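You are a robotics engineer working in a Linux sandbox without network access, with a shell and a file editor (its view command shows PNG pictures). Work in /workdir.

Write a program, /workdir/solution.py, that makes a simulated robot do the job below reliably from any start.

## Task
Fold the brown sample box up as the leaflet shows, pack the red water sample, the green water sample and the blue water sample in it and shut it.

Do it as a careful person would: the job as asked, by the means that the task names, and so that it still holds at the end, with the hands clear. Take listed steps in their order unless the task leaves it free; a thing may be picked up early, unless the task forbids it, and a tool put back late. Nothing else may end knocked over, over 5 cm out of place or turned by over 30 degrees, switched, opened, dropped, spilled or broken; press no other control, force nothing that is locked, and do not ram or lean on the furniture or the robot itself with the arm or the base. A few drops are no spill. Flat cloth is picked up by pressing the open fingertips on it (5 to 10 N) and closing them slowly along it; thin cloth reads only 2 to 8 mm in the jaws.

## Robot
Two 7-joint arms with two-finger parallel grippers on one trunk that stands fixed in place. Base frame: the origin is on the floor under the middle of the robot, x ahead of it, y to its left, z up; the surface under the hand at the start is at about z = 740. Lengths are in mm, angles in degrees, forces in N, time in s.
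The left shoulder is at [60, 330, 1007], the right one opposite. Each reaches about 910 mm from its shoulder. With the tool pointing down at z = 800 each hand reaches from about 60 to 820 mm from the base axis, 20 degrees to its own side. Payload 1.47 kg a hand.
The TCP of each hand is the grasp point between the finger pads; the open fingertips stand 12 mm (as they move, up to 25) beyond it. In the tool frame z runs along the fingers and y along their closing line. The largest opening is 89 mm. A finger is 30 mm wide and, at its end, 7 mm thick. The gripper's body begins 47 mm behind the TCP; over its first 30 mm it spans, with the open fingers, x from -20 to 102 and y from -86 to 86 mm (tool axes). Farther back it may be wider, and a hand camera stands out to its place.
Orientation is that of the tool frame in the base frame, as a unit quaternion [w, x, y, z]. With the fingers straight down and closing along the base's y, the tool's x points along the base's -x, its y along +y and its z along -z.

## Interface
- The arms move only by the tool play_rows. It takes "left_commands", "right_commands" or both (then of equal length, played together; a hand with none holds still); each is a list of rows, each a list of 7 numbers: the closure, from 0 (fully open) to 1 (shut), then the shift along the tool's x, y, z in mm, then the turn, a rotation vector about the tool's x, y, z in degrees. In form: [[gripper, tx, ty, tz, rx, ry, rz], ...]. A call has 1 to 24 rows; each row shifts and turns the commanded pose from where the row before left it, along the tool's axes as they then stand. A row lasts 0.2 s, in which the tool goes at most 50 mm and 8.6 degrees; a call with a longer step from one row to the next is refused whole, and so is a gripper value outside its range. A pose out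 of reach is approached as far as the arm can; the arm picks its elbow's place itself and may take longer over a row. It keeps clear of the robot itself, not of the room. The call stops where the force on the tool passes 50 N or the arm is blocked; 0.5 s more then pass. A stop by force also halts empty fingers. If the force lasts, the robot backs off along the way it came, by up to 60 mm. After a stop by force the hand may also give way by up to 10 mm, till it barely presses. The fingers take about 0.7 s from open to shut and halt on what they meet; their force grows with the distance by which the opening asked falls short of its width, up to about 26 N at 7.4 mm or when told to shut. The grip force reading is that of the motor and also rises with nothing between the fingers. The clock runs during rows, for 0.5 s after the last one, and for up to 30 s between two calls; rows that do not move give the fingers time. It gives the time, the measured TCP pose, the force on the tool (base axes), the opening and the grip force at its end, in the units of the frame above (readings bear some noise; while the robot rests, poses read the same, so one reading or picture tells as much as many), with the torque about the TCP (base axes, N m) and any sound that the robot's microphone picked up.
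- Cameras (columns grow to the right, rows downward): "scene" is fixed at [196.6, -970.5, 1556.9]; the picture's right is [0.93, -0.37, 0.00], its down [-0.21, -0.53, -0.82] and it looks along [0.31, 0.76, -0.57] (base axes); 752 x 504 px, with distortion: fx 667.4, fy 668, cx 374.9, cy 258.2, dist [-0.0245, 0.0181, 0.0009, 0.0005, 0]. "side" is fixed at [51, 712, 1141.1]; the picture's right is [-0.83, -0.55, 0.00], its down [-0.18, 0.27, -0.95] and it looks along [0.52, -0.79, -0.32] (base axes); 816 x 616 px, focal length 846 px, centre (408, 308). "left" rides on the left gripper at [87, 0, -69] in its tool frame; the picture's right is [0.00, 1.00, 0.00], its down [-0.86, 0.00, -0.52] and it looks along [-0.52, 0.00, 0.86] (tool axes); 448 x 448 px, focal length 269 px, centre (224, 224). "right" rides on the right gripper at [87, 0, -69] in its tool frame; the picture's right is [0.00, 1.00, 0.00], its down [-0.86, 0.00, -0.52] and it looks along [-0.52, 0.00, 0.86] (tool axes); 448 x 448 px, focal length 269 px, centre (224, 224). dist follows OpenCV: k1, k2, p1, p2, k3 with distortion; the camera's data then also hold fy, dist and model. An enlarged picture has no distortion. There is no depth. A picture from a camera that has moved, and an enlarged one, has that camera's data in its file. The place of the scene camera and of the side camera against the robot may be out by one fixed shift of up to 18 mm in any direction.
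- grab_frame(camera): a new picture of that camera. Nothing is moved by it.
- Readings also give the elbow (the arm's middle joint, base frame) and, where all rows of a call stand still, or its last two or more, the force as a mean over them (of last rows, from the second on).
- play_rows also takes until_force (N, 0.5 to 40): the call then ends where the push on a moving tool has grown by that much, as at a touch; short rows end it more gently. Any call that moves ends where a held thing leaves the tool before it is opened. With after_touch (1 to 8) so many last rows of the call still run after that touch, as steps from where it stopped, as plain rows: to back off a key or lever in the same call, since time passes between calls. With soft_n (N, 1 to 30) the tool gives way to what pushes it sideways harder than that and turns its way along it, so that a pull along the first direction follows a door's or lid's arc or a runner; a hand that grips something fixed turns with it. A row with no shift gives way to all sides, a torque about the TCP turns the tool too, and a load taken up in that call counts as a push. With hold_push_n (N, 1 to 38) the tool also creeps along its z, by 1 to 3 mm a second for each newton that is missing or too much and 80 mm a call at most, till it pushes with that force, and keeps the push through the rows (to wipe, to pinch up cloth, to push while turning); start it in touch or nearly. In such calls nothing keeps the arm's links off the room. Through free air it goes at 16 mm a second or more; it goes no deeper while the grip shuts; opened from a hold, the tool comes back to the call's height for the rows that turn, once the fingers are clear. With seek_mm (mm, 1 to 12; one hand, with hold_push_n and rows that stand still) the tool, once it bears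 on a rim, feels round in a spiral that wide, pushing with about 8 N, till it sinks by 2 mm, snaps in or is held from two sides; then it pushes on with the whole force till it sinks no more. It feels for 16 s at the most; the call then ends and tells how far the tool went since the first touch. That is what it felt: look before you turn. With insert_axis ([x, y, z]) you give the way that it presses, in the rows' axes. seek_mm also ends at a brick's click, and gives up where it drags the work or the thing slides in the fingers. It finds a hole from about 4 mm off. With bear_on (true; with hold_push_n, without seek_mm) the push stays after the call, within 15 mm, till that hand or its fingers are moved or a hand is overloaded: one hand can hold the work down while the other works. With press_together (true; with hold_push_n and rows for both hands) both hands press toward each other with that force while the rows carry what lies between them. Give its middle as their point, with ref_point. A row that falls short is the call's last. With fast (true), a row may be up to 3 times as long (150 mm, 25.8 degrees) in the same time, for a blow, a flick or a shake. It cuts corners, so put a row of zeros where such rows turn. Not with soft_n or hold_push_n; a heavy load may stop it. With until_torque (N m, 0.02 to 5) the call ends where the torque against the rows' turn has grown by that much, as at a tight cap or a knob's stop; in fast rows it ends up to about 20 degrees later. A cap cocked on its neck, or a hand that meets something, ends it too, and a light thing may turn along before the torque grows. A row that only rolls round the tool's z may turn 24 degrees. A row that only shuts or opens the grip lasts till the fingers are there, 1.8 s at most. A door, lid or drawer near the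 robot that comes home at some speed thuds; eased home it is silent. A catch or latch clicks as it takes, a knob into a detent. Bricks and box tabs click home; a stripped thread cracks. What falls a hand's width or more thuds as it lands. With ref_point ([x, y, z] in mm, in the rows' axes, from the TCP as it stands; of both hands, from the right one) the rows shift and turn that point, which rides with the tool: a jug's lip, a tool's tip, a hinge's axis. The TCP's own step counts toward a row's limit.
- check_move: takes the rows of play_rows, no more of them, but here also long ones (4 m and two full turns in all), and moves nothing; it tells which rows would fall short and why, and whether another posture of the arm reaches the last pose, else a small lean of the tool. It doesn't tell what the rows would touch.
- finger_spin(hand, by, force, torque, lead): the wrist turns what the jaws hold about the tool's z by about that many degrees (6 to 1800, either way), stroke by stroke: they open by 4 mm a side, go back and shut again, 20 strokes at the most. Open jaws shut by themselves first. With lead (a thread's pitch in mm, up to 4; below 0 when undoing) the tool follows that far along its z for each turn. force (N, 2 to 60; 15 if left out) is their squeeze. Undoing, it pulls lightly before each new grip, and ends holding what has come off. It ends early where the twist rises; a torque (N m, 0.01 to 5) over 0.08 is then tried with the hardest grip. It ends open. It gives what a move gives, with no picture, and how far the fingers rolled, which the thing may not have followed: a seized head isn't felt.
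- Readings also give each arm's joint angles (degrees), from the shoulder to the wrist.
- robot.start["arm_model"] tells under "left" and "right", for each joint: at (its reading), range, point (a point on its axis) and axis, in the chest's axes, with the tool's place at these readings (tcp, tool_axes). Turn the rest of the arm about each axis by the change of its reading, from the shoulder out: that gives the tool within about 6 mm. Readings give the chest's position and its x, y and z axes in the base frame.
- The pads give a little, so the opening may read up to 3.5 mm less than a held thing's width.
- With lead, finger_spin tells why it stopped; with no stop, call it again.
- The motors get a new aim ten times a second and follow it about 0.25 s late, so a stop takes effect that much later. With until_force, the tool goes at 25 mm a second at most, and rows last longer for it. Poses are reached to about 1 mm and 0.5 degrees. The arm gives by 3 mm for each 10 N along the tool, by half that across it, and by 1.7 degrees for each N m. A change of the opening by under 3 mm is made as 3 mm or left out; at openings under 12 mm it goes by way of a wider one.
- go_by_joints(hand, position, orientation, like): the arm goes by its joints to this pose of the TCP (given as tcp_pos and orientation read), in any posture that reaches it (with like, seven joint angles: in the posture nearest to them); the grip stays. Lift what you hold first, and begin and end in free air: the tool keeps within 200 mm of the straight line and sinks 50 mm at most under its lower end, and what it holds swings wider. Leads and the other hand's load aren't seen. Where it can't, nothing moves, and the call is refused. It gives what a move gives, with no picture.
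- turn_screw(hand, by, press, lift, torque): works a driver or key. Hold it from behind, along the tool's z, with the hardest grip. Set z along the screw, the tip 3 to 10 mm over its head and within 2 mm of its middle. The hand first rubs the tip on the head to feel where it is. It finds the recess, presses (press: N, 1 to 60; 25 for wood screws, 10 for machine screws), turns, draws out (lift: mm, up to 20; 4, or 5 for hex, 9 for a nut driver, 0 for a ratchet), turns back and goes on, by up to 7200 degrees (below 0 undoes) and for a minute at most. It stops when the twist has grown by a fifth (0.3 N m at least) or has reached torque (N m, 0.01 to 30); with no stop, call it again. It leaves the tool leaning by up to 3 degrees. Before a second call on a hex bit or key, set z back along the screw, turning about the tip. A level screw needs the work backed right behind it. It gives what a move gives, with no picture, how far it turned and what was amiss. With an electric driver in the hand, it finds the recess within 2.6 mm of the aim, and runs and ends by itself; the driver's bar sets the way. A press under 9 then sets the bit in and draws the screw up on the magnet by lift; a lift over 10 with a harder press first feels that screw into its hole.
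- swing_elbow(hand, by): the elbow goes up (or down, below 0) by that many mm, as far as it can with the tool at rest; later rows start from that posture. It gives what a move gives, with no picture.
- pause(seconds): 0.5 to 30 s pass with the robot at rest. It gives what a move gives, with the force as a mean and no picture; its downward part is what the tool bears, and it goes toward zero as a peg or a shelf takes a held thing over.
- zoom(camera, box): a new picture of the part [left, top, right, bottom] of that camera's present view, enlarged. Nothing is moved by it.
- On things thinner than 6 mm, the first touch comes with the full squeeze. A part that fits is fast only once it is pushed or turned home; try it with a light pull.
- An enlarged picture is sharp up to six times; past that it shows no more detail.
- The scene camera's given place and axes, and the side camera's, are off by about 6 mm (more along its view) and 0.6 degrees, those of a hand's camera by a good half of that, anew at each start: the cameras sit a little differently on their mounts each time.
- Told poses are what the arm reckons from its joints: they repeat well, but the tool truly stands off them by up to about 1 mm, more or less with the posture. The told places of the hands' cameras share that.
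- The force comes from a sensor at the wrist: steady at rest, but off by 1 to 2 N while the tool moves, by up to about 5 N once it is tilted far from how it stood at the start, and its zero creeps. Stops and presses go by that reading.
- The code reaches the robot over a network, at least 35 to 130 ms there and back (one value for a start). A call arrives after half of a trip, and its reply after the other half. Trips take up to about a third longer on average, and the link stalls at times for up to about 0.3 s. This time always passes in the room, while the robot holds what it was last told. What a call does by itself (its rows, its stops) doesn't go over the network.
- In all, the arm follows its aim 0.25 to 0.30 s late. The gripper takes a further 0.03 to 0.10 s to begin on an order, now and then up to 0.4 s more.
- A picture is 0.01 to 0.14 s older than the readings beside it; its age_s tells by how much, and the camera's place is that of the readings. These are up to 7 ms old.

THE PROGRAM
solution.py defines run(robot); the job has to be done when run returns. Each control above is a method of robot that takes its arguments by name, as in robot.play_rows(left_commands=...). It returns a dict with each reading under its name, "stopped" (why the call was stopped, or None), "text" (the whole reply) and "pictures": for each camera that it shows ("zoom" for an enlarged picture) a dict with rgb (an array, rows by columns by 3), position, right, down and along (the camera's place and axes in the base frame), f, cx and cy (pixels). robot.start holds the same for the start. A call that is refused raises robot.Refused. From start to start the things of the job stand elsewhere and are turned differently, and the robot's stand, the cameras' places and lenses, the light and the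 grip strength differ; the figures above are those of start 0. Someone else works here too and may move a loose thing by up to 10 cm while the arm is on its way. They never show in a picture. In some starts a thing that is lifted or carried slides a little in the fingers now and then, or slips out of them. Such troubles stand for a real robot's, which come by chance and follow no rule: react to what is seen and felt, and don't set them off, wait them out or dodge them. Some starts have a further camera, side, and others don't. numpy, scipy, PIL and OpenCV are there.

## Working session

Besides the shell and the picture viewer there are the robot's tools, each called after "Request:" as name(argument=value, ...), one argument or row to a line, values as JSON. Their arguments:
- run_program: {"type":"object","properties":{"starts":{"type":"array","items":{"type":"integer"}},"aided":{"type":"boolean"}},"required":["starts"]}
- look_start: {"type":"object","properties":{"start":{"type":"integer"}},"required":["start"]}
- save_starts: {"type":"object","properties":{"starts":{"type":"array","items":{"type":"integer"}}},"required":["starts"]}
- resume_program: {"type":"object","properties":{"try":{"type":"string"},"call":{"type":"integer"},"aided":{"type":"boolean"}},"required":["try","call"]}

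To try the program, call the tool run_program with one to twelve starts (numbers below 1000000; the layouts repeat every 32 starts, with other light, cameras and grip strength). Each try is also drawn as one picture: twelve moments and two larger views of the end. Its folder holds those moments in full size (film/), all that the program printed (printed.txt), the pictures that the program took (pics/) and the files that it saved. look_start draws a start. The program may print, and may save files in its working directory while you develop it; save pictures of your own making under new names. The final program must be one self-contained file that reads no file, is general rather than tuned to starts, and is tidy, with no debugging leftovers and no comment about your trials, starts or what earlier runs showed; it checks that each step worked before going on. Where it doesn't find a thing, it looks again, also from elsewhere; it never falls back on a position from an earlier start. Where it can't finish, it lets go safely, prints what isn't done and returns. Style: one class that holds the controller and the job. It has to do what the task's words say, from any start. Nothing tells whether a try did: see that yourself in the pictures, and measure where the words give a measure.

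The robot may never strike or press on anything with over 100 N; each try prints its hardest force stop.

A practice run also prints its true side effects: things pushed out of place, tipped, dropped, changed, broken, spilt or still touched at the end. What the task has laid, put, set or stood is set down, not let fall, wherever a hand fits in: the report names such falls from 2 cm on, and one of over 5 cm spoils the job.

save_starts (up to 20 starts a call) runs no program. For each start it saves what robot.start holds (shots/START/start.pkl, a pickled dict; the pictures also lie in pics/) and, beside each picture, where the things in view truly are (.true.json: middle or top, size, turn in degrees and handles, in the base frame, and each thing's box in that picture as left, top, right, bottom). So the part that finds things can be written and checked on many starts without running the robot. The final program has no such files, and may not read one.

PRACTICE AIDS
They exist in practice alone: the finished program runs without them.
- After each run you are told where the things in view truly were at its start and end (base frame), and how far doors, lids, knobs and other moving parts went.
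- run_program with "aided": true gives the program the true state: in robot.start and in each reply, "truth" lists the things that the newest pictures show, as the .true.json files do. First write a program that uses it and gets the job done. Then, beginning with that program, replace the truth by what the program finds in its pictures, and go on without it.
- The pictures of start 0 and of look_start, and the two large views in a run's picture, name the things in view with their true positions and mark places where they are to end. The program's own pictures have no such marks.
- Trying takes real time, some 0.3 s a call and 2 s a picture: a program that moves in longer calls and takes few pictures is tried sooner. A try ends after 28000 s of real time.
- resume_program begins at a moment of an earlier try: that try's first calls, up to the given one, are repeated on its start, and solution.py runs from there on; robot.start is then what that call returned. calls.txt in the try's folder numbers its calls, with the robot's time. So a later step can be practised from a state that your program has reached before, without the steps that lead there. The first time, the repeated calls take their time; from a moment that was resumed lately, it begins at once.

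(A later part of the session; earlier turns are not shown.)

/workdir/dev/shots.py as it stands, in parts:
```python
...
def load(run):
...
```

```bash
cd /workdir; sed -n '/####.*front wall/,/####.*wall top/p' runs/057_start36/log.txt | grep -v -E "agreement" | sed -E 's/\[ +/[/g; s/  +/ /g' | cut -c1-170 | head -62
```

```text
[231 401s] #### fold the front wall
[232 405s] 8 l tip [-0.5 -106.1 75.6] e [-0.5 0.6 0.3] F [-0.1 -0.1 0.2] w 69.9 70.0 g 0.0
[232 405s] 6 r tip [-0.4 38.4 78. ] e [-0.4 -0.1 -0.4] F [0. 0.1 0.3] w 0.0 0.0 g 15.3
[234 405s] ## hover at [565.5 62.6] -210.1 err [-0.1 1.4] 0.1 true Ls=78 Rs=81 Lf=91 Rf=91 Lb=86 Rb=90 B=5 C=84
[235 407s] 3 r tip [-0.9 37.8 16.1] e [-0.9 -0.7 -0.2] F [-0.4 0.6 1.1] w 0.0 0.0 g 15.2
[235 407s] ## pair 18 left 1 right 20
[236 409s] 5 r tip [-0.7 36.9 8.6] e [-0.5 -1.4 -7.8] F [2.8 9.7 28. ] w 0.0 0.0 g 15.1
[237 410s] 3 l tip [-0.5 -105.9 9.3] e [-0.5 0.7 0.7] F [-0.5 0.8 0.8] w 69.9 70.0 g 0.0
[238 411s] 1 l tip [0. -106.2 9.1] e [-0. 0.4 0.5] F [-0.6 0.6 0.4] w 69.9 70.0 g 0.0
[239 412s] 5 l tip [-0.1 -106.3 0.5] e [-0.1 0.4 0.9] F [-0.7 0.5 0.8] w 69.9 70.0 g 0.3
[239 412s] ## TROUBLE there is no table beside the edge of the card
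[240 414s] 2 l tip [-0.9 -105.3 74.1] e [-0.8 0.9 -1.3] F [-0.1 1. 0.6] w 69.9 70.0 g 0.1
[241 415s] 3 r tip [-0.5 38.1 62.9] e [0. 1.4 -15.5] F [0.3 0.5 0.6] w 0.0 0.0 g 16.2
[242 417s] 1 l tip [-0.8 -105.8 76.2] e [0. -0.4 0.8] F [-0.3 0.7 0.4] w 69.9 70.0 g 0.1
[242 417s] 1 r tip [-0.5 37.8 78.4] e [-0. -0.4 0. ] F [-0.1 0.2 0.3] w 0.0 0.0 g 15.1
[243 420s] 8 l tip [120.5 -101.7 304.2] e [-0.1 -0.6 1.3] F [-0.2 0.8 0.3] w 88.7 88.9 g 0.1
[243 420s] 5 r tip [-70.2 227. 303. ] e [-0. -0.7 0.3] F [-0.2 0.1 0.4] w 88.3 88.9 g 0.0
[244 424s] ## UNTWIST [15.4 -2.4 -0.5 104.4 -0.3 77.8 104.8] [5.1 39.9 35.4 50.3 158.1 -95. -58.3] [15.4 -2.2 -0.5 104.2 -0.3 78. 104.6] [-16.4 -46.5 0. 145.4 0.2 81.1 73
[245 427s] 1 l tip [119.9 -101.6 304.1] e [-0.6 -0.4 1.2] F [-0.8 1. 0.5] w 88.7 88.9 g 0.0
[245 427s] 6 r tip [-69.2 228.4 302.5] e [0.9 0.8 -0.2] F [-0.1 0.3 0.4] w 88.3 88.9 g 0.0
[245 427s] elbows (array([100., 320., 1302.]), array([0., 0., 0.]), 1) (array([110., -312., 1300.]), array([0., 0., 0.]), 0)
[248 434s] 15 l tip [112.2 -121.7 303.6] e [-0.4 -0.8 0.7] F [-0.4 0.7 0.7] w 88.7 88.9 g 0.1
[248 434s] 15 r tip [-116. 277.2 302.5] e [1.5 -0.3 -0.2] F [0.2 0.2 0.5] w 88.3 88.9 g 0.0
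[248 434s] elbows (array([114., 318., 1299.]), array([0., 0., 0.]), 1) (array([109., -319., 1300.]), array([0., 0., 0.]), 1)
[249 435s] 1 l tip [112.3 -121.8 303.5] e [-0.4 -0.9 0.6] F [-0.3 0.5 0.7] w 88.7 88.9 g 0.1
[249 435s] 1 r tip [-117.9 277. 302.2] e [-0.5 -0.5 -0.5] F [-0.2 0.3 0.4] w 88.3 88.9 g 0.0
[249 435s] elbows (array([114., 318., 1299.]), array([0., 0., 0.]), 1) (array([114., -320., 1300.]), array([0., 0., 0.]), 1)
[252 443s] 11 l tip [39.7 -111.2 303.7] e [-0.4 0.3 0.8] F [0. 0.4 1.3] w 88.7 88.9 g 0.0
[252 443s] 11 r tip [-119.3 165.3 301.7] e [0.1 -0.7 -1. ] F [-0.4 0.5 0.9] w 88.3 88.9 g 0.1
[252 443s] elbows (array([177., 290., 1278.]), array([0., 0., 0.]), 6) (array([194., -296., 1271.]), array([0., 0., 0.]), 13)
[254 443s] ## check3 0.37 at [567.2 63.4] -210.0 A=0 B=2 C=88 err [0.2 1.1] -0.3 true Ls=78 Rs=81 Lf=90 Rf=91 Lb=86 Rb=90 B=5 C=84
[255 453s] 4 l tip [0.8 -107.2 75.5] e [0.7 -0.4 0.5] F [-0.2 1. 1.1] w 69.9 70.0 g 0.1
[255 453s] 9 r tip [2. 39.6 76.8] e [1.9 0.9 -1.2] F [-0.1 0.5 0.4] w 0.0 0.0 g 16.1
[255 453s] elbows (array([250., 276., 1230.]), array([0., 0., 0.]), 2) (array([224., -292., 1252.]), array([0., 0., 0.]), 69)
[256 454s] 1 l tip [0.7 -107.1 75.4] e [0.6 -0.4 0.4] F [-0.3 1. 0.7] w 69.9 70.0 g 0.0
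[256 454s] 1 r tip [-0.1 38.5 77.6] e [-0.2 0. -0.6] F [-0.1 0.3 0.5] w 0.0 0.0 g 15.8
[258 454s] ## hover at [567.2 63.4] -210.0 err [0.2 1. ] -0.2 true Ls=78 Rs=81 Lf=90 Rf=91 Lb=86 Rb=90 B=5 C=84
[259 456s] 3 r tip [-0.3 38.6 17.3] e [-0.4 0.1 1. ] F [-0.1 0.3 0.2] w 0.0 0.0 g 15.8
[259 456s] ## pair 18 left 1 right 20
[260 457s] 5 r tip [-0.4 37.6 8.5] e [-0.4 -0.7 -7.9] F [1.9 8.6 26.9] w 0.0 0.0 g 15.0
[261 458s] 3 l tip [0.4 -106.8 9.3] e [0.3 -0.1 0.7] F [-0.3 1.1 -0.1] w 69.9 70.0 g 0.0
[262 459s] 1 l tip [0.6 -106.7 9.6] e [0.5 0. 1. ] F [-0.4 1.1 0.2] w 69.9 70.0 g 0.1
[263 461s] 5 l tip [1. -106.4 0.4] e [0.9 0.4 0.8] F [-0.5 0.5 1. ] w 69.9 70.0 g 0.2
[263 461s] ## TROUBLE there is no table beside the edge of the card
[264 462s] 2 l tip [1.8 -106.8 73.7] e [0.8 -0.4 -1.2] F [0.4 0.9 0.3] w 69.9 70.0 g 0.0
[265 463s] 3 r tip [-0.6 37.6 62.6] e [-0.3 0.5 -15.5] F [-0.4 0.2 0.2] w 0.0 0.0 g 15.9
[266 464s] 1 r tip [-0.8 38.9 77.5] e [-0.2 1.3 -0.7] F [-0.3 0.2 0.3] w 0.0 0.0 g 16.0
[267 466s] 8 l tip [116. -107.6 303.4] e [-0. -0.5 0.5] F [-0.6 1.3 0.2] w 88.7 88.9 g 0.0
[267 466s] 5 r tip [-73.3 222.9 303. ] e [0.5 0.8 0.1] F [0.1 0.3 0.3] w 88.7 88.9 g 0.1
[267 466s] elbows (array([106., 320., 1301.]), array([0., 0., 0.]), 2) (array([118., -310., 1298.]), array([0., 0., 0.]), 1)
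[270 472s] 15 l tip [110.6 -104.8 302.7] e [-0.4 -1.3 -0.2] F [-0.9 0.9 0.7] w 88.7 88.9 g 0.1
[270 472s] 15 r tip [-119.2 295.8 303. ] e [0. 1. 0.1] F [0.1 0.1 0.6] w 88.7 88.9 g 0.1
[270 472s] elbows (array([111., 317., 1300.]), array([0., 0., 0.]), 0) (array([102., -323., 1302.]), array([0., 0., 0.]), 1)
[273 480s] 11 l tip [43. -110.8 302.3] e [-0.7 -0.5 -0.6] F [-0.4 1.5 0.4] w 88.7 88.9 g 0.1
[273 480s] 11 r tip [-115.9 168. 302.7] e [0. 0.9 -0.2] F [0. 0.6 0.4] w 88.7 88.9 g 0.1
[273 480s] elbows (array([172., 278., 1278.]), array([0., 0., 0.]), 20) (array([185., -284., 1273.]), array([0., 0., 0.]), 1)
[275 480s] ## check3 0.36 at [568.2 64.6] -209.9 A=0 B=2 C=88 err [-0.3 1.2] 0.0 true Ls=78 Rs=81 Lf=90 Rf=91 Lb=86 Rb=90 B=5 C=84
[276 492s] 4 l tip [-0.6 -107.4 74.5] e [-0.6 -0.8 -0.5] F [-0.3 0.6 0.8] w 69.9 70.0 g 0.0
[276 492s] 9 r tip [-0.7 39.3 78.6] e [-0.6 0.8 0.5] F [-0.2 0.3 0.3] w 0.0 0.0 g 17.1
[278 492s] ## hover at [568.2 64.6] -209.9 err [-0.2 1.2] 0.1 true Ls=78 Rs=81 Lf=90 Rf=91 Lb=86 Rb=90 B=5 C=84
[279 493s] 3 r tip [-1.1 39.2 17.2] e [-1. 0.7 0.9] F [-0.3 -0.1 0.8] w 0.0 0.0 g 16.5
[279 493s] ## pair 18 left 1 right 20
```

```bash
cd /workdir; sed -n '/####.*wall top/,/####.*wing/p' runs/057_start32/log.txt | grep -v -E "agreement" | sed -E 's/\[ +/[/g; s/  +/ /g' | cut -c1-170 | head -50
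```

```text
[186 336s] #### fold the wall top
[187 342s] 10 l tip [0.6 44.4 90.6] e [0.5 -0.1 0.1] F [-3.5 1.1 -1.3] w 0.0 0.0 g 18.7
[187 342s] 9 r tip [45.5 -82. 106.4] e [0.5 -1. 0.1] F [-0.4 0.2 0.1] w 88.3 88.9 g 0.1
[189 342s] ## hover at [478. -37.6] 28.7 err [1. -0.2] -0.2 true Ls=83 Rs=78 Lf=93 Rf=91 Lb=90 Rb=92 A=50 B=3 C=87
[190 344s] 3 l tip [0.6 43.8 11.9] e [0.6 -0.7 0.7] F [-3.3 1.4 -1.3] w 0.0 0.0 g 18.8
[190 344s] ## pair 17 right 1 left 21
[191 345s] 5 l tip [0.8 42.7 4.9] e [0.8 -1.6 -6.5] F [-6.8 9.8 28.4] w 0.0 0.0 g 19.0
[192 346s] 1 r tip [44.8 -81. 106.7] e [-0.1 0.1 0.9] F [-0.4 0.2 0.2] w 88.3 88.9 g 0.0
[193 347s] 4 r tip [45.1 -66.7 41.5] e [0.1 -0.7 0.7] F [0. 0.2 0.3] w 88.3 88.9 g 0.0
[194 351s] 14 r tip [45.6 -51.4 56.4] e [0.5 -0.6 0.8] F [-0. -1.7 1.1] w 48.8 48.7 g 0.7
[195 353s] 3 r tip [45.9 -54.9 43.7] e [0.9 -2.2 0.3] F [0.3 -2.6 1. ] w 38.9 40.0 g 1.2
[196 354s] 3 r tip [46.2 -53.5 39. ] e [1.2 0. 9.9] F [-6.9 -2.6 18.8] w 36.8 35.0 g 4.8
[198 358s] 3 r tip [46.1 -56.3 27.9] e [1. 2. 9.2] F [-9.1 1. 18. ] w 28.3 21.5 g 15.9
[200 362s] 3 r tip [46.6 -63.9 18.5] e [1.8 3. 2.9] F [0.2 2.9 4.2] w 12.4 2.0 g 22.2
[202 367s] 3 l tip [-0. 43.6 61.1] e [-0.4 -0.3 -7.7] F [-4. 1.3 -0.9] w 0.0 0.0 g 19.1
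[203 369s] 11 l tip [-26.9 -23.6 73.8] e [25.4 46.9 2.2] F [-4.3 0.9 -0.2] w 0.0 0.0 g 18.7
[203 369s] ## SHORT left hand out of reach, approached as far as the arm can: row 7 (row 7: joint 5, 7 at its end (1 is at the shoulder); short by 6.0 mm and 6.0 degrees)
[204 370s] 3 l tip [-27.2 -23.8 184. ] e [-0.3 -0.2 -0.3] F [-3.5 0.8 -0.8] w 0.0 0.0 g 18.5
[205 376s] ## UNTWIST [87.7 29.9 -39.8 112.3 176.3 -5.9 173.9] [21.8 46.8 8.3 78.3 -6.4 75.2 2.6] [-17.6 -46.6 1.1 146.1 0.7 80.5 -84.9] [21.7 46.9 8.3 78.2 -6.4 75.2 2.6
[206 378s] 10 l tip [-45.7 -68.2 75.7] e [0.9 0.4 1.6] F [-4.1 0.6 -0.5] w 0.0 0.0 g 18.9
[207 380s] 3 l tip [-46. -68.4 184.7] e [-0.2 -0.1 -0.8] F [-3.7 1.2 -0.5] w 0.0 0.0 g 18.4
[208 382s] ## UNTWIST [-61.1 -57.3 120.4 123.4 52.4 -0.8 20.9] [21.7 46.8 8.3 78.2 -6.4 75.3 2.6] [-15.6 -46.9 -0.5 146.3 -0.3 80.4 -26.8] [21.8 46.9 8.3 78.2 -6.4 75.3 2
[209 385s] 10 l tip [-47.6 -67.6 73.1] e [-0.8 0.9 -0.7] F [-4.7 1.1 -0.8] w 0.0 0.0 g 18.7
[210 386s] 1 l tip [-48. -69.1 66.7] e [-1.2 0.7 -0.6] F [-3.8 1.3 -1. ] w 0.0 0.0 g 18.8
[211 388s] 7 l tip [-47.5 -68.7 59.7] e [0. 0. 0.] F [-4. 2.5 0.1] w 0.0 0.0 g 18.6
[212 388s] 2 l tip [-47.4 -68.7 59.3] e [0. -0.7 2.8] F [-4.1 2.8 2.3] w 0.0 0.0 g 18.7
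[212 388s] 2 r tip [45.9 -68.7 17.1] e [1. -1.6 4.4] F [-3. -0.2 6.3] w 9.2 2.0 g 18.3
[213 390s] 2 l tip [-47.3 -68.4 58.7] e [0.1 -1.2 5.1] F [-4.1 2.8 6.7] w 0.0 0.0 g 18.6
[213 390s] 2 r tip [46.1 -68.6 17. ] e [1.2 -1.6 7.3] F [-6. -0.3 11.8] w 9.2 2.0 g 19.0
[214 390s] 2 l tip [-47.3 -68.5 58.2] e [0.2 -2.1 7.6] F [-4.3 3.4 10.5] w 0.0 0.0 g 18.6
[214 390s] 2 r tip [46. -68.6 16.9] e [1.1 -1.5 10.2] F [-8.5 -0.3 17. ] w 9.2 2.0 g 18.9
[215 392s] 2 l tip [-46.9 -68.3 57.3] e [0.5 -2.8 9.6] F [-4.6 3.2 14.7] w 0.0 0.0 g 18.6
[215 392s] 2 r tip [46.5 -68.7 16.7] e [1.7 -1.7 12. ] F [-8.7 -0.4 19.2] w 9.2 2.0 g 18.6
[216 393s] 2 l tip [-47. -63.6 47.7] e [0.4 0.7 3.1] F [-5.1 6. 4.6] w 0.0 0.0 g 18.8
[216 393s] 1 r tip [47.1 -69.2 15.6] e [2.2 -2.1 12.5] F [-7.8 -1.6 19.5] w 9.6 2.0 g 18.8
[217 394s] 2 l tip [-46.7 -62.9 46.3] e [0.7 -0.3 4.7] F [-5. 5. 6.] w 0.0 0.0 g 18.8
[217 394s] 1 r tip [47.5 -68.8 14.9] e [2.6 -1.7 13.1] F [-7.6 -1.4 20.1] w 9.6 2.0 g 18.9
[218 395s] 2 l tip [-46.9 -61.4 44. ] e [0.5 -0.4 5.4] F [-4.2 5.5 8.2] w 0.0 0.0 g 19.2
[218 395s] 1 r tip [48. -69.2 13.8] e [3. -2.1 13.2] F [-6.6 -1.5 20.5] w 9.6 2.0 g 19.0
[219 396s] 2 l tip [-47.1 -59. 39.5] e [0.2 0.4 3.9] F [-3.5 5.2 5.6] w 0.0 0.0 g 19.1
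[219 396s] 1 r tip [48.8 -69.2 12.7] e [3.8 -2.1 13.1] F [-6.3 -1.5 20.5] w 9.6 2.0 g 19.0
[220 397s] 2 l tip [-46.8 -58.1 37. ] e [0.6 -0.3 4.4] F [-4.6 5.4 7.1] w 0.0 0.0 g 18.8
[220 397s] 1 r tip [48.9 -69.2 11.8] e [3.9 -2.1 13.3] F [-6.3 -1.6 20.8] w 9.6 2.0 g 19.0
[221 398s] 2 l tip [-46.9 -55.8 31.6] e [0.4 0.3 2. ] F [-3.7 5. 3.4] w 0.0 0.0 g 18.5
[221 398s] 1 r tip [48.9 -69.1 11.3] e [3.9 -2. 13.7] F [-4.7 -1.3 20.5] w 9.6 2.0 g 18.9
[222 399s] 1 r tip [49.6 -70.3 12.1] e [0.7 -1.2 0.9] F [-1. 0.3 -0.4] w 24.8 24.0 g 0.5
[223 400s] 2 l tip [-47.8 -56.8 49.6] e [-0.3 -0.6 0.2] F [-3.5 0.9 -0.7] w 0.0 0.0 g 18.8
[224 401s] 2 l tip [-48. -57. 95.9] e [-0.5 -0.8 0.5] F [-3.7 1.4 -0.7] w 0.0 0.0 g 18.5
[224 401s] 2 r tip [50. -70.3 91.2] e [1.1 -1.2 1.4] F [-0.4 0.2 -0.7] w 24.4 24.0 g 1.2
[225 404s] 9 l tip [59.3 255.9 303.3] e [-1.3 0. 0.4] F [-0.9 0. 0.2] w 88.8 88.9 g 0.0
```

```bash
cd /workdir; grep "## table" runs/057_*/log.txt | cut -c1-130; sed -n '/####.*front wall/,/####.*wall top/p' runs/057_start36/log.txt | grep -v -E "agreement" | sed -E 's/\[ +/[/g; s/  +/ /g' | cut -c1-170 | sed -n 63,80p;  grep -E "^\[[0-9]+ [0-9]+s\] +[3-5] [lr] tip.*e \[0. 0. 0.\].*w +(69|70)" runs/057_start36/log.txt | sed -E 's/\[ +/[/g; s/  +/ /g' | cut -c1-120
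```

```text
runs/057_start32/log.txt:[12 14s] ## table 740.0 [(-90, 298), (180, -248)] leaflet (11, 748) {'red': (array([ 365.7, -173.1]), np.
runs/057_start36/log.txt:[9 6s] ## table 743.7 [(-136, -259), (135, -195)] leaflet (-40, 683) {'red': (array([ 668.6, -202.9]), np
runs/057_start45/log.txt:[12 15s] ## table 740.0 [(135, -243), (-135, -51)] leaflet (-27, 822) {'red': (array([ 370.4, -172.8]), n
runs/057_start46/log.txt:[13 15s] ## table 740.0 [(-135, -150), (135, -247)] leaflet (-61, 605) {'red': (array([ 448.2, -159.7]), 
runs/057_start48/log.txt:[13 12s] ## table 740.0 [(-90, 248), (180, -195)] leaflet (12, 734) {'red': (array([ 373.5, -172.9]), np.
runs/057_start49/log.txt:[11 12s] ## table 740.0 [(-90, 298), (180, -160), (180, -248)] leaflet (-3, 741) {'red': (array([ 360. , 
runs/057_start50/log.txt:[13 17s] ## table 740.0 [(-135, -150), (135, -195), (-114, -53)] leaflet (-50, 641) {'red': (array([423.3
runs/057_start51/log.txt:[12 14s] ## table 740.1 [(135, -195), (-135, -48)] leaflet (-40, 764) {'red': (array([ 332.8, -133.4]), n
runs/057_start52/log.txt:[13 16s] ## table 740.0 [(135, -197), (-135, -51)] leaflet (-32, 752) {'red': (array([ 306.3, -111.4]), n
runs/057_start53/log.txt:[14 18s] ## table 740.0 [(-135, -151), (135, -196)] leaflet (-48, 648) {'red': (array([353.3, -13.1]), np
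[280 495s] 5 r tip [-1.1 37.7 8.8] e [-0.9 -0.6 -7.6] F [4.1 8.3 27.7] w 0.0 0.0 g 15.0
[281 496s] 3 l tip [-1. -107.1 9.5] e [-1. -0.4 0.9] F [-0.6 0.8 1.2] w 69.9 70.0 g 0.1
[282 497s] 1 l tip [-0. -106.7 8.8] e [-0. -0.1 0.2] F [-0.5 1. 0.7] w 69.9 70.0 g 0.1
[283 498s] 5 l tip [-0.6 -105.9 0.7] e [0. 0. 0.] F [0. 1.2 0.8] w 69.9 70.0 g 0.0
[284 501s] 10 l tip [0.2 -84.1 2.6] e [0.3 -5.8 0.7] F [-1.8 -4.5 1. ] w 71.2 70.0 g 2.6
[285 502s] 1 l tip [0.2 -83.7 3.2] e [0.3 -8. 1.1] F [-2.6 -6.7 0.4] w 72.0 70.0 g 3.1
[286 504s] 9 l tip [0.4 -64. 39.4] e [0.5 -6.5 3. ] F [-0.1 -5.1 3.9] w 71.6 70.0 g 4.1
[287 506s] 4 l tip [0.4 -95.8 42.3] e [0.5 -0.7 0. ] F [-0.2 1. 0.5] w 69.9 70.0 g 0.0
[288 507s] 5 l tip [0.2 -91.3 10.3] e [0.2 -1.1 0.3] F [-0.4 0.7 1.1] w 69.9 70.0 g 0.0
[289 508s] 3 l tip [0.1 -80.3 9.8] e [0.1 -0.1 -0.2] F [-0. 0.8 0.7] w 69.9 70.0 g 0.1
[290 511s] 11 l tip [0.3 -31.5 54.6] e [0.4 -3.3 -0.1] F [-1.9 -3.7 -1.1] w 79.2 80.0 g 2.2
[292 518s] 5 l tip [-0. -70.5 28.8] e [-0.1 -0.5 -0.2] F [-0.2 1. 0.5] w 75.2 76.0 g 0.1
[293 519s] 2 l tip [0.3 -85.8 54.4] e [0.3 -0.7 0.4] F [-0.2 0.8 0.3] w 75.2 76.0 g 0.0
[294 521s] 2 l tip [0.1 -86. 104. ] e [0.1 -1. -0.2] F [-0.4 1.1 0.4] w 75.2 76.0 g 0.0
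[294 521s] 3 r tip [-0.8 38.3 89.5] e [-0.3 0.1 -8.8] F [-0.1 0.3 0.3] w 0.0 0.0 g 16.2
[295 523s] 9 l tip [127.6 -110.1 301.4] e [0.4 -1.3 -1.5] F [-0.2 0.3 0.1] w 88.7 88.9 g 0.1
[295 523s] 5 r tip [-62.3 221.1 302.2] e [0.1 0.7 -0.7] F [-0.2 -0. 0.3] w 88.7 88.9 g 0.1
[295 523s] elbows (array([97., 327., 1302.]), array([0., 0., 0.]), 6) (array([113., -310., 1299.]), array([0., 0., 0.]), 0)
[30 50s] 5 l tip [-97.7 0.6 0.7] e [0. 0. 0.] F [-0.3 0.4 1.8] w 70.5 70.0 g 0.4
[36 60s] 5 l tip [-97. 0.5 0.9] e [0. 0. 0.] F [0.3 -0.1 0.3] w 69.9 70.0 g 0.0
[100 180s] 5 l tip [97.4 -0.1 0.9] e [0. 0. 0.] F [0.5 0.9 0.6] w 69.5 70.0 g 0.0
[109 192s] 5 l tip [97.1 -0.4 0.7] e [0. 0. 0.] F [-0. 0.7 0.8] w 69.5 70.0 g 0.1
[118 204s] 5 l tip [96.8 0.7 0.5] e [0. 0. 0.] F [0.3 1.3 2. ] w 69.9 70.0 g 0.6
[217 376s] 5 l tip [0.1 -130.7 0.5] e [0. 0. 0.] F [-0.4 1.1 1.8] w 69.9 70.0 g 0.3
[283 498s] 5 l tip [-0.6 -105.9 0.7] e [0. 0. 0.] F [0. 1.2 0.8] w 69.9 70.0 g 0.0
[354 611s] 5 r tip [-83.2 186.1 1.2] e [0. 0. 0.] F [-0. -0.1 0.6] w 69.9 70.0 g 0.1
[360 619s] 5 r tip [-84.8 186. 0.9] e [0. 0. 0.] F [0.1 0.2 0.6] w 69.9 70.0 g 0.0
[397 694s] 5 l tip [83.5 187.4 0.6] e [0. 0. 0.] F [-0.9 -0.9 0.3] w 69.5 70.0 g 0.1
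[403 704s] 5 l tip [85.5 185.2 0.5] e [0. 0. 0.] F [-0.3 -1. 0.2] w 69.5 70.0 g 0.0
[426 745s] 5 l tip [-0.1 240. 0.8] e [0. 0. 0.] F [-0.7 -0.8 0.2] w 69.9 70.0 g 0.0
[460 808s] 5 l tip [-1.3 239. 0.9] e [0. 0. 0.] F [-0.7 -0.5 0.3] w 69.9 70.0 g 0.1
[469 820s] 5 l tip [0.4 239.6 0.6] e [0. 0. 0.] F [-0.9 -0.8 0.1] w 69.9 70.0 g 0.1
```

```bash
cd /workdir; head -14 runs/057_start36/log.txt | sed -E 's/\[ +/[/g; s/  +/ /g' | cut -c1-220; cat > /tmp/a.py <<'E'
import pickle,glob,numpy as np,json
np.set_printoptions(precision=1,suppress=True,linewidth=200)
for r in sorted(glob.glob('/workdir/runs/05[5-7]_*')):
    sh,st=pickle.load(open(r+'/dev.pkl','rb'))
    s=st[min(st)]
    print(r[-12:],round(s['table'],1),s['mounts']['left'],s['mounts']['right'],[t['foot_top_z'][0] for k,t in sh[-1]['truth'].items() if k=='blue'])
E
python3 /tmp/a.py
```

```text
[1 1s] 2 l tip [-0.5 200.1 322.8] e [-0.5 0.1 -0.1] F [-0.3 -0.3 0.2] w 88.7 88.9 g 0.1
[1 1s] 3 r tip [-0.4 -260.7 322.4] e [-0.4 -0.7 -0.5] F [-0.1 -0.3 0. ] w 88.7 88.9 g 0.1
[1 1s] elbows (array([90., 318., 1303.]), array([0., 0., 0.]), 3) (array([78., -334., 1304.]), array([0., 0., 0.]), 7)
[4 4s] 11 l tip [40.2 130.5 323.9] e [0.2 0.5 1. ] F [0.2 -0.2 0.2] w 88.7 88.9 g 0.1
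[4 4s] 11 r tip [40.1 -189.2 322.8] e [0.1 0.8 -0.1] F [0. -0.1 -0.1] w 88.7 88.9 g 0.2
[4 4s] elbows (array([149., 299., 1289.]), array([0., 0., 0.]), 6) (array([131., -308., 1295.]), array([0., 0., 0.]), 1)
[7 6s] 5 l tip [-30.4 159.8 322.7] e [-0.4 -0.3 -0.2] F [-0.2 -0.2 0. ] w 88.7 88.9 g 0.0
[7 6s] 5 r tip [-30. -219.7 322.5] e [-0.1 0.3 -0.4] F [0. -0.3 0.1] w 88.7 88.9 g 0.0
[7 6s] elbows (array([74., 319., 1304.]), array([0., 0., 0.]), 5) (array([57., -333., 1305.]), array([0., 0., 0.]), 2)
[9 6s] ## survey at [615.7 80.4] -141.6 err [0.9 0.6] -0.0 true 
[9 6s] ## table 743.7 [(-136, -259), (135, -195)] leaflet (-40, 683) {'red': (array([668.6, -202.9]), np.float64(-4.0)), 'green': (array([430.3, 28.3]), np.float64(-92.0)), 'blue': (array([718.7, 216.9]), np.float64(114.
[9 6s] #### fold the left side
[9 6s] ## grip ('left', (0, 0), 24.0)
[9 6s] ## carry blue (array([718.7, 216.9]), np.float64(114.0)) -> (array([700., 300.]), -2.6837751594689845)
s/055_start1 740.0 [ 1.8 -8.8  0.6 -0.1  0.  -0.7] [-1.8 -2.3 -0.1 -0.2  0.3 -0. ] [743.0]
/055_start10 740.0 [ 0.1  1.1  2.5 -0.1 -0.3 -0.1] [ 2.4  0.7 -3.1  0.3 -0.2 -0.1] [743.0]
/055_start12 740.0 [ 0.3  5.6  5.2 -0.2 -0.3 -0.2] [ 3.6  4.7 -3.1 -0.1 -0.1 -0. ] [743.0]
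/055_start13 740.0 [ 1.   0.4 -1.5 -0.1  0.   0.1] [ 2.9 -2.9  0.8  0.2 -0.   0.1] [740.0]
/055_start14 740.0 [-1.4 -2.1 -0.3 -0.4  0.  -0.3] [-0.2 -3.2  3.2  0.3 -0.2 -0.2] [740.0]
/055_start15 740.0 [ 3.   1.3 -6.3  0.2  0.1  0.1] [ 1.9 -4.5  4.4 -0.4 -0.  -0.2] [743.0]
s/055_start4 740.0 [-0.3 -1.5 -0.4  0.2  0.3 -0. ] [ 0.6 -2.9 -3.6 -0.1 -0.5  0.5] [740.0]
s/055_start7 740.0 [-0.   2.9  5.6 -0.2 -0.  -0.5] [-1.   0.8 -4.7 -0.1  0.  -0. ] [743.0]
/056_start16 740.0 [-0.1  1.1  3.2 -0.3 -0.3  0.1] [ 2.1 -3.1 -0.2 -0.3  0.1 -0.2] [740.0]
/056_start17 740.0 [-2.   5.8  2.8  0.4 -0.3  0.2] [ 0.3 -4.2 -1.6 -1.   0.   0.1] [740.0]
/056_start18 740.0 [-3.1  2.7  6.8 -0.1 -0.  -0.2] [ 0.6  0.1  1.2 -0.  -0.2 -0.3] [740.0]
/056_start21 740.0 [ 2.3 -1.3 -2.9  0.2  0.1  0.3] [-0.8  6.7  5.7 -0.1 -0.1  0.1] [740.0]
/056_start22 739.9 [ 1.1  2.9 -3.7  0.1  0.3  0.3] [ 1.7  0.2 -7.3  0.  -0.1 -0.4] [740.0]
/056_start25 740.0 [-1.2 -1.7  2.2  0.2  0.1  0.1] [ 0.9  0.8  5.6 -0.   0.1  0.2] [740.0]
/056_start26 740.0 [-1.7 -0.6 -2.6 -0.4  0.3  0.1] [-0.2  1.   0.9  0.3 -0.1 -0.1] [740.0]
/056_start27 740.0 [-0.1 -0.9 -0.4  0.2  0.2 -0.5] [ 1.9  2.4 -4.9  0.1 -0.3 -0. ] [740.0]
/056_start28 740.0 [ 1.1 -2.6 -9.2  0.1 -0.1  0.4] [ 2.3 -0.5 -3.9 -0.4  0.4 -0.3] [740.0]
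/056_start29 740.0 [-2.5 -1.5 -8.4  0.5 -0.4 -0.3] [ 3.5  0.9  3.1  0.1 -0.2  0. ] [740.0]
/056_start30 739.9 [ 0.2 -1.4 -2.2  0.1 -0.   0.2] [-2.2  1.7 -2.5  0.1  0.1 -0.1] [740.0]
/057_start32 740.0 [-1.5 -1.4  3.1 -0.   0.1  0.3] [-4.2  0.  -7.7  0.3 -0.3 -0.3] [743.0]
/057_start36 743.7 [ 1.1  8.1 -3.4  0.2  0.1 -0. ] [ 2.4  3.8  8.8  0.4 -0.1  0.3] [743.0]
/057_start45 740.0 [ 3.9 -0.6 -0.1  0.  -0.5 -0.1] [-1.2  1.1 -0.6  0.7  0.2 -0.3] [743.0]
/057_start46 740.0 [ 2.5  3.8 -0.6 -0.2  0.1 -0.1] [ 0.4 -1.8  0.5 -0.1  0.1 -0.2] [743.0]
/057_start48 740.0 [ 3.7  0.3 -4.   0.   0.1  0.4] [-2.2  3.9  3.8  0.1  0.1  0.1] [743.0]
/057_start49 740.0 [-2.1  4.3 -4.8  0.2  0.1  0. ] [ 2.5 -2.1 -0.9 -0.  -0.4  0. ] [743.0]
/057_start50 740.0 [-3.9 -0.3 -3.3 -0.  -0.  -0.4] [ 0.9 -1.3  1.6 -0.7 -0.1 -0.1] [740.0]
/057_start51 740.1 [ 0.2 -0.3 12.  -0.1 -0.3 -0.4] [ 1.  -1.9 -1.5  0.3  0.4 -0.5] [743.0]
/057_start52 740.0 [-1.2  2.  -9.   0.1 -0.1 -0.1] [-0.   2.1  4.2  0.   0.4 -0.2] [743.0]
/057_start53 740.0 [ 1.6  2.1  2.  -0.2 -0.1 -0.1] [ 4.8  0.8  8.9  0.2  0.1 -0.2] [743.0]
```

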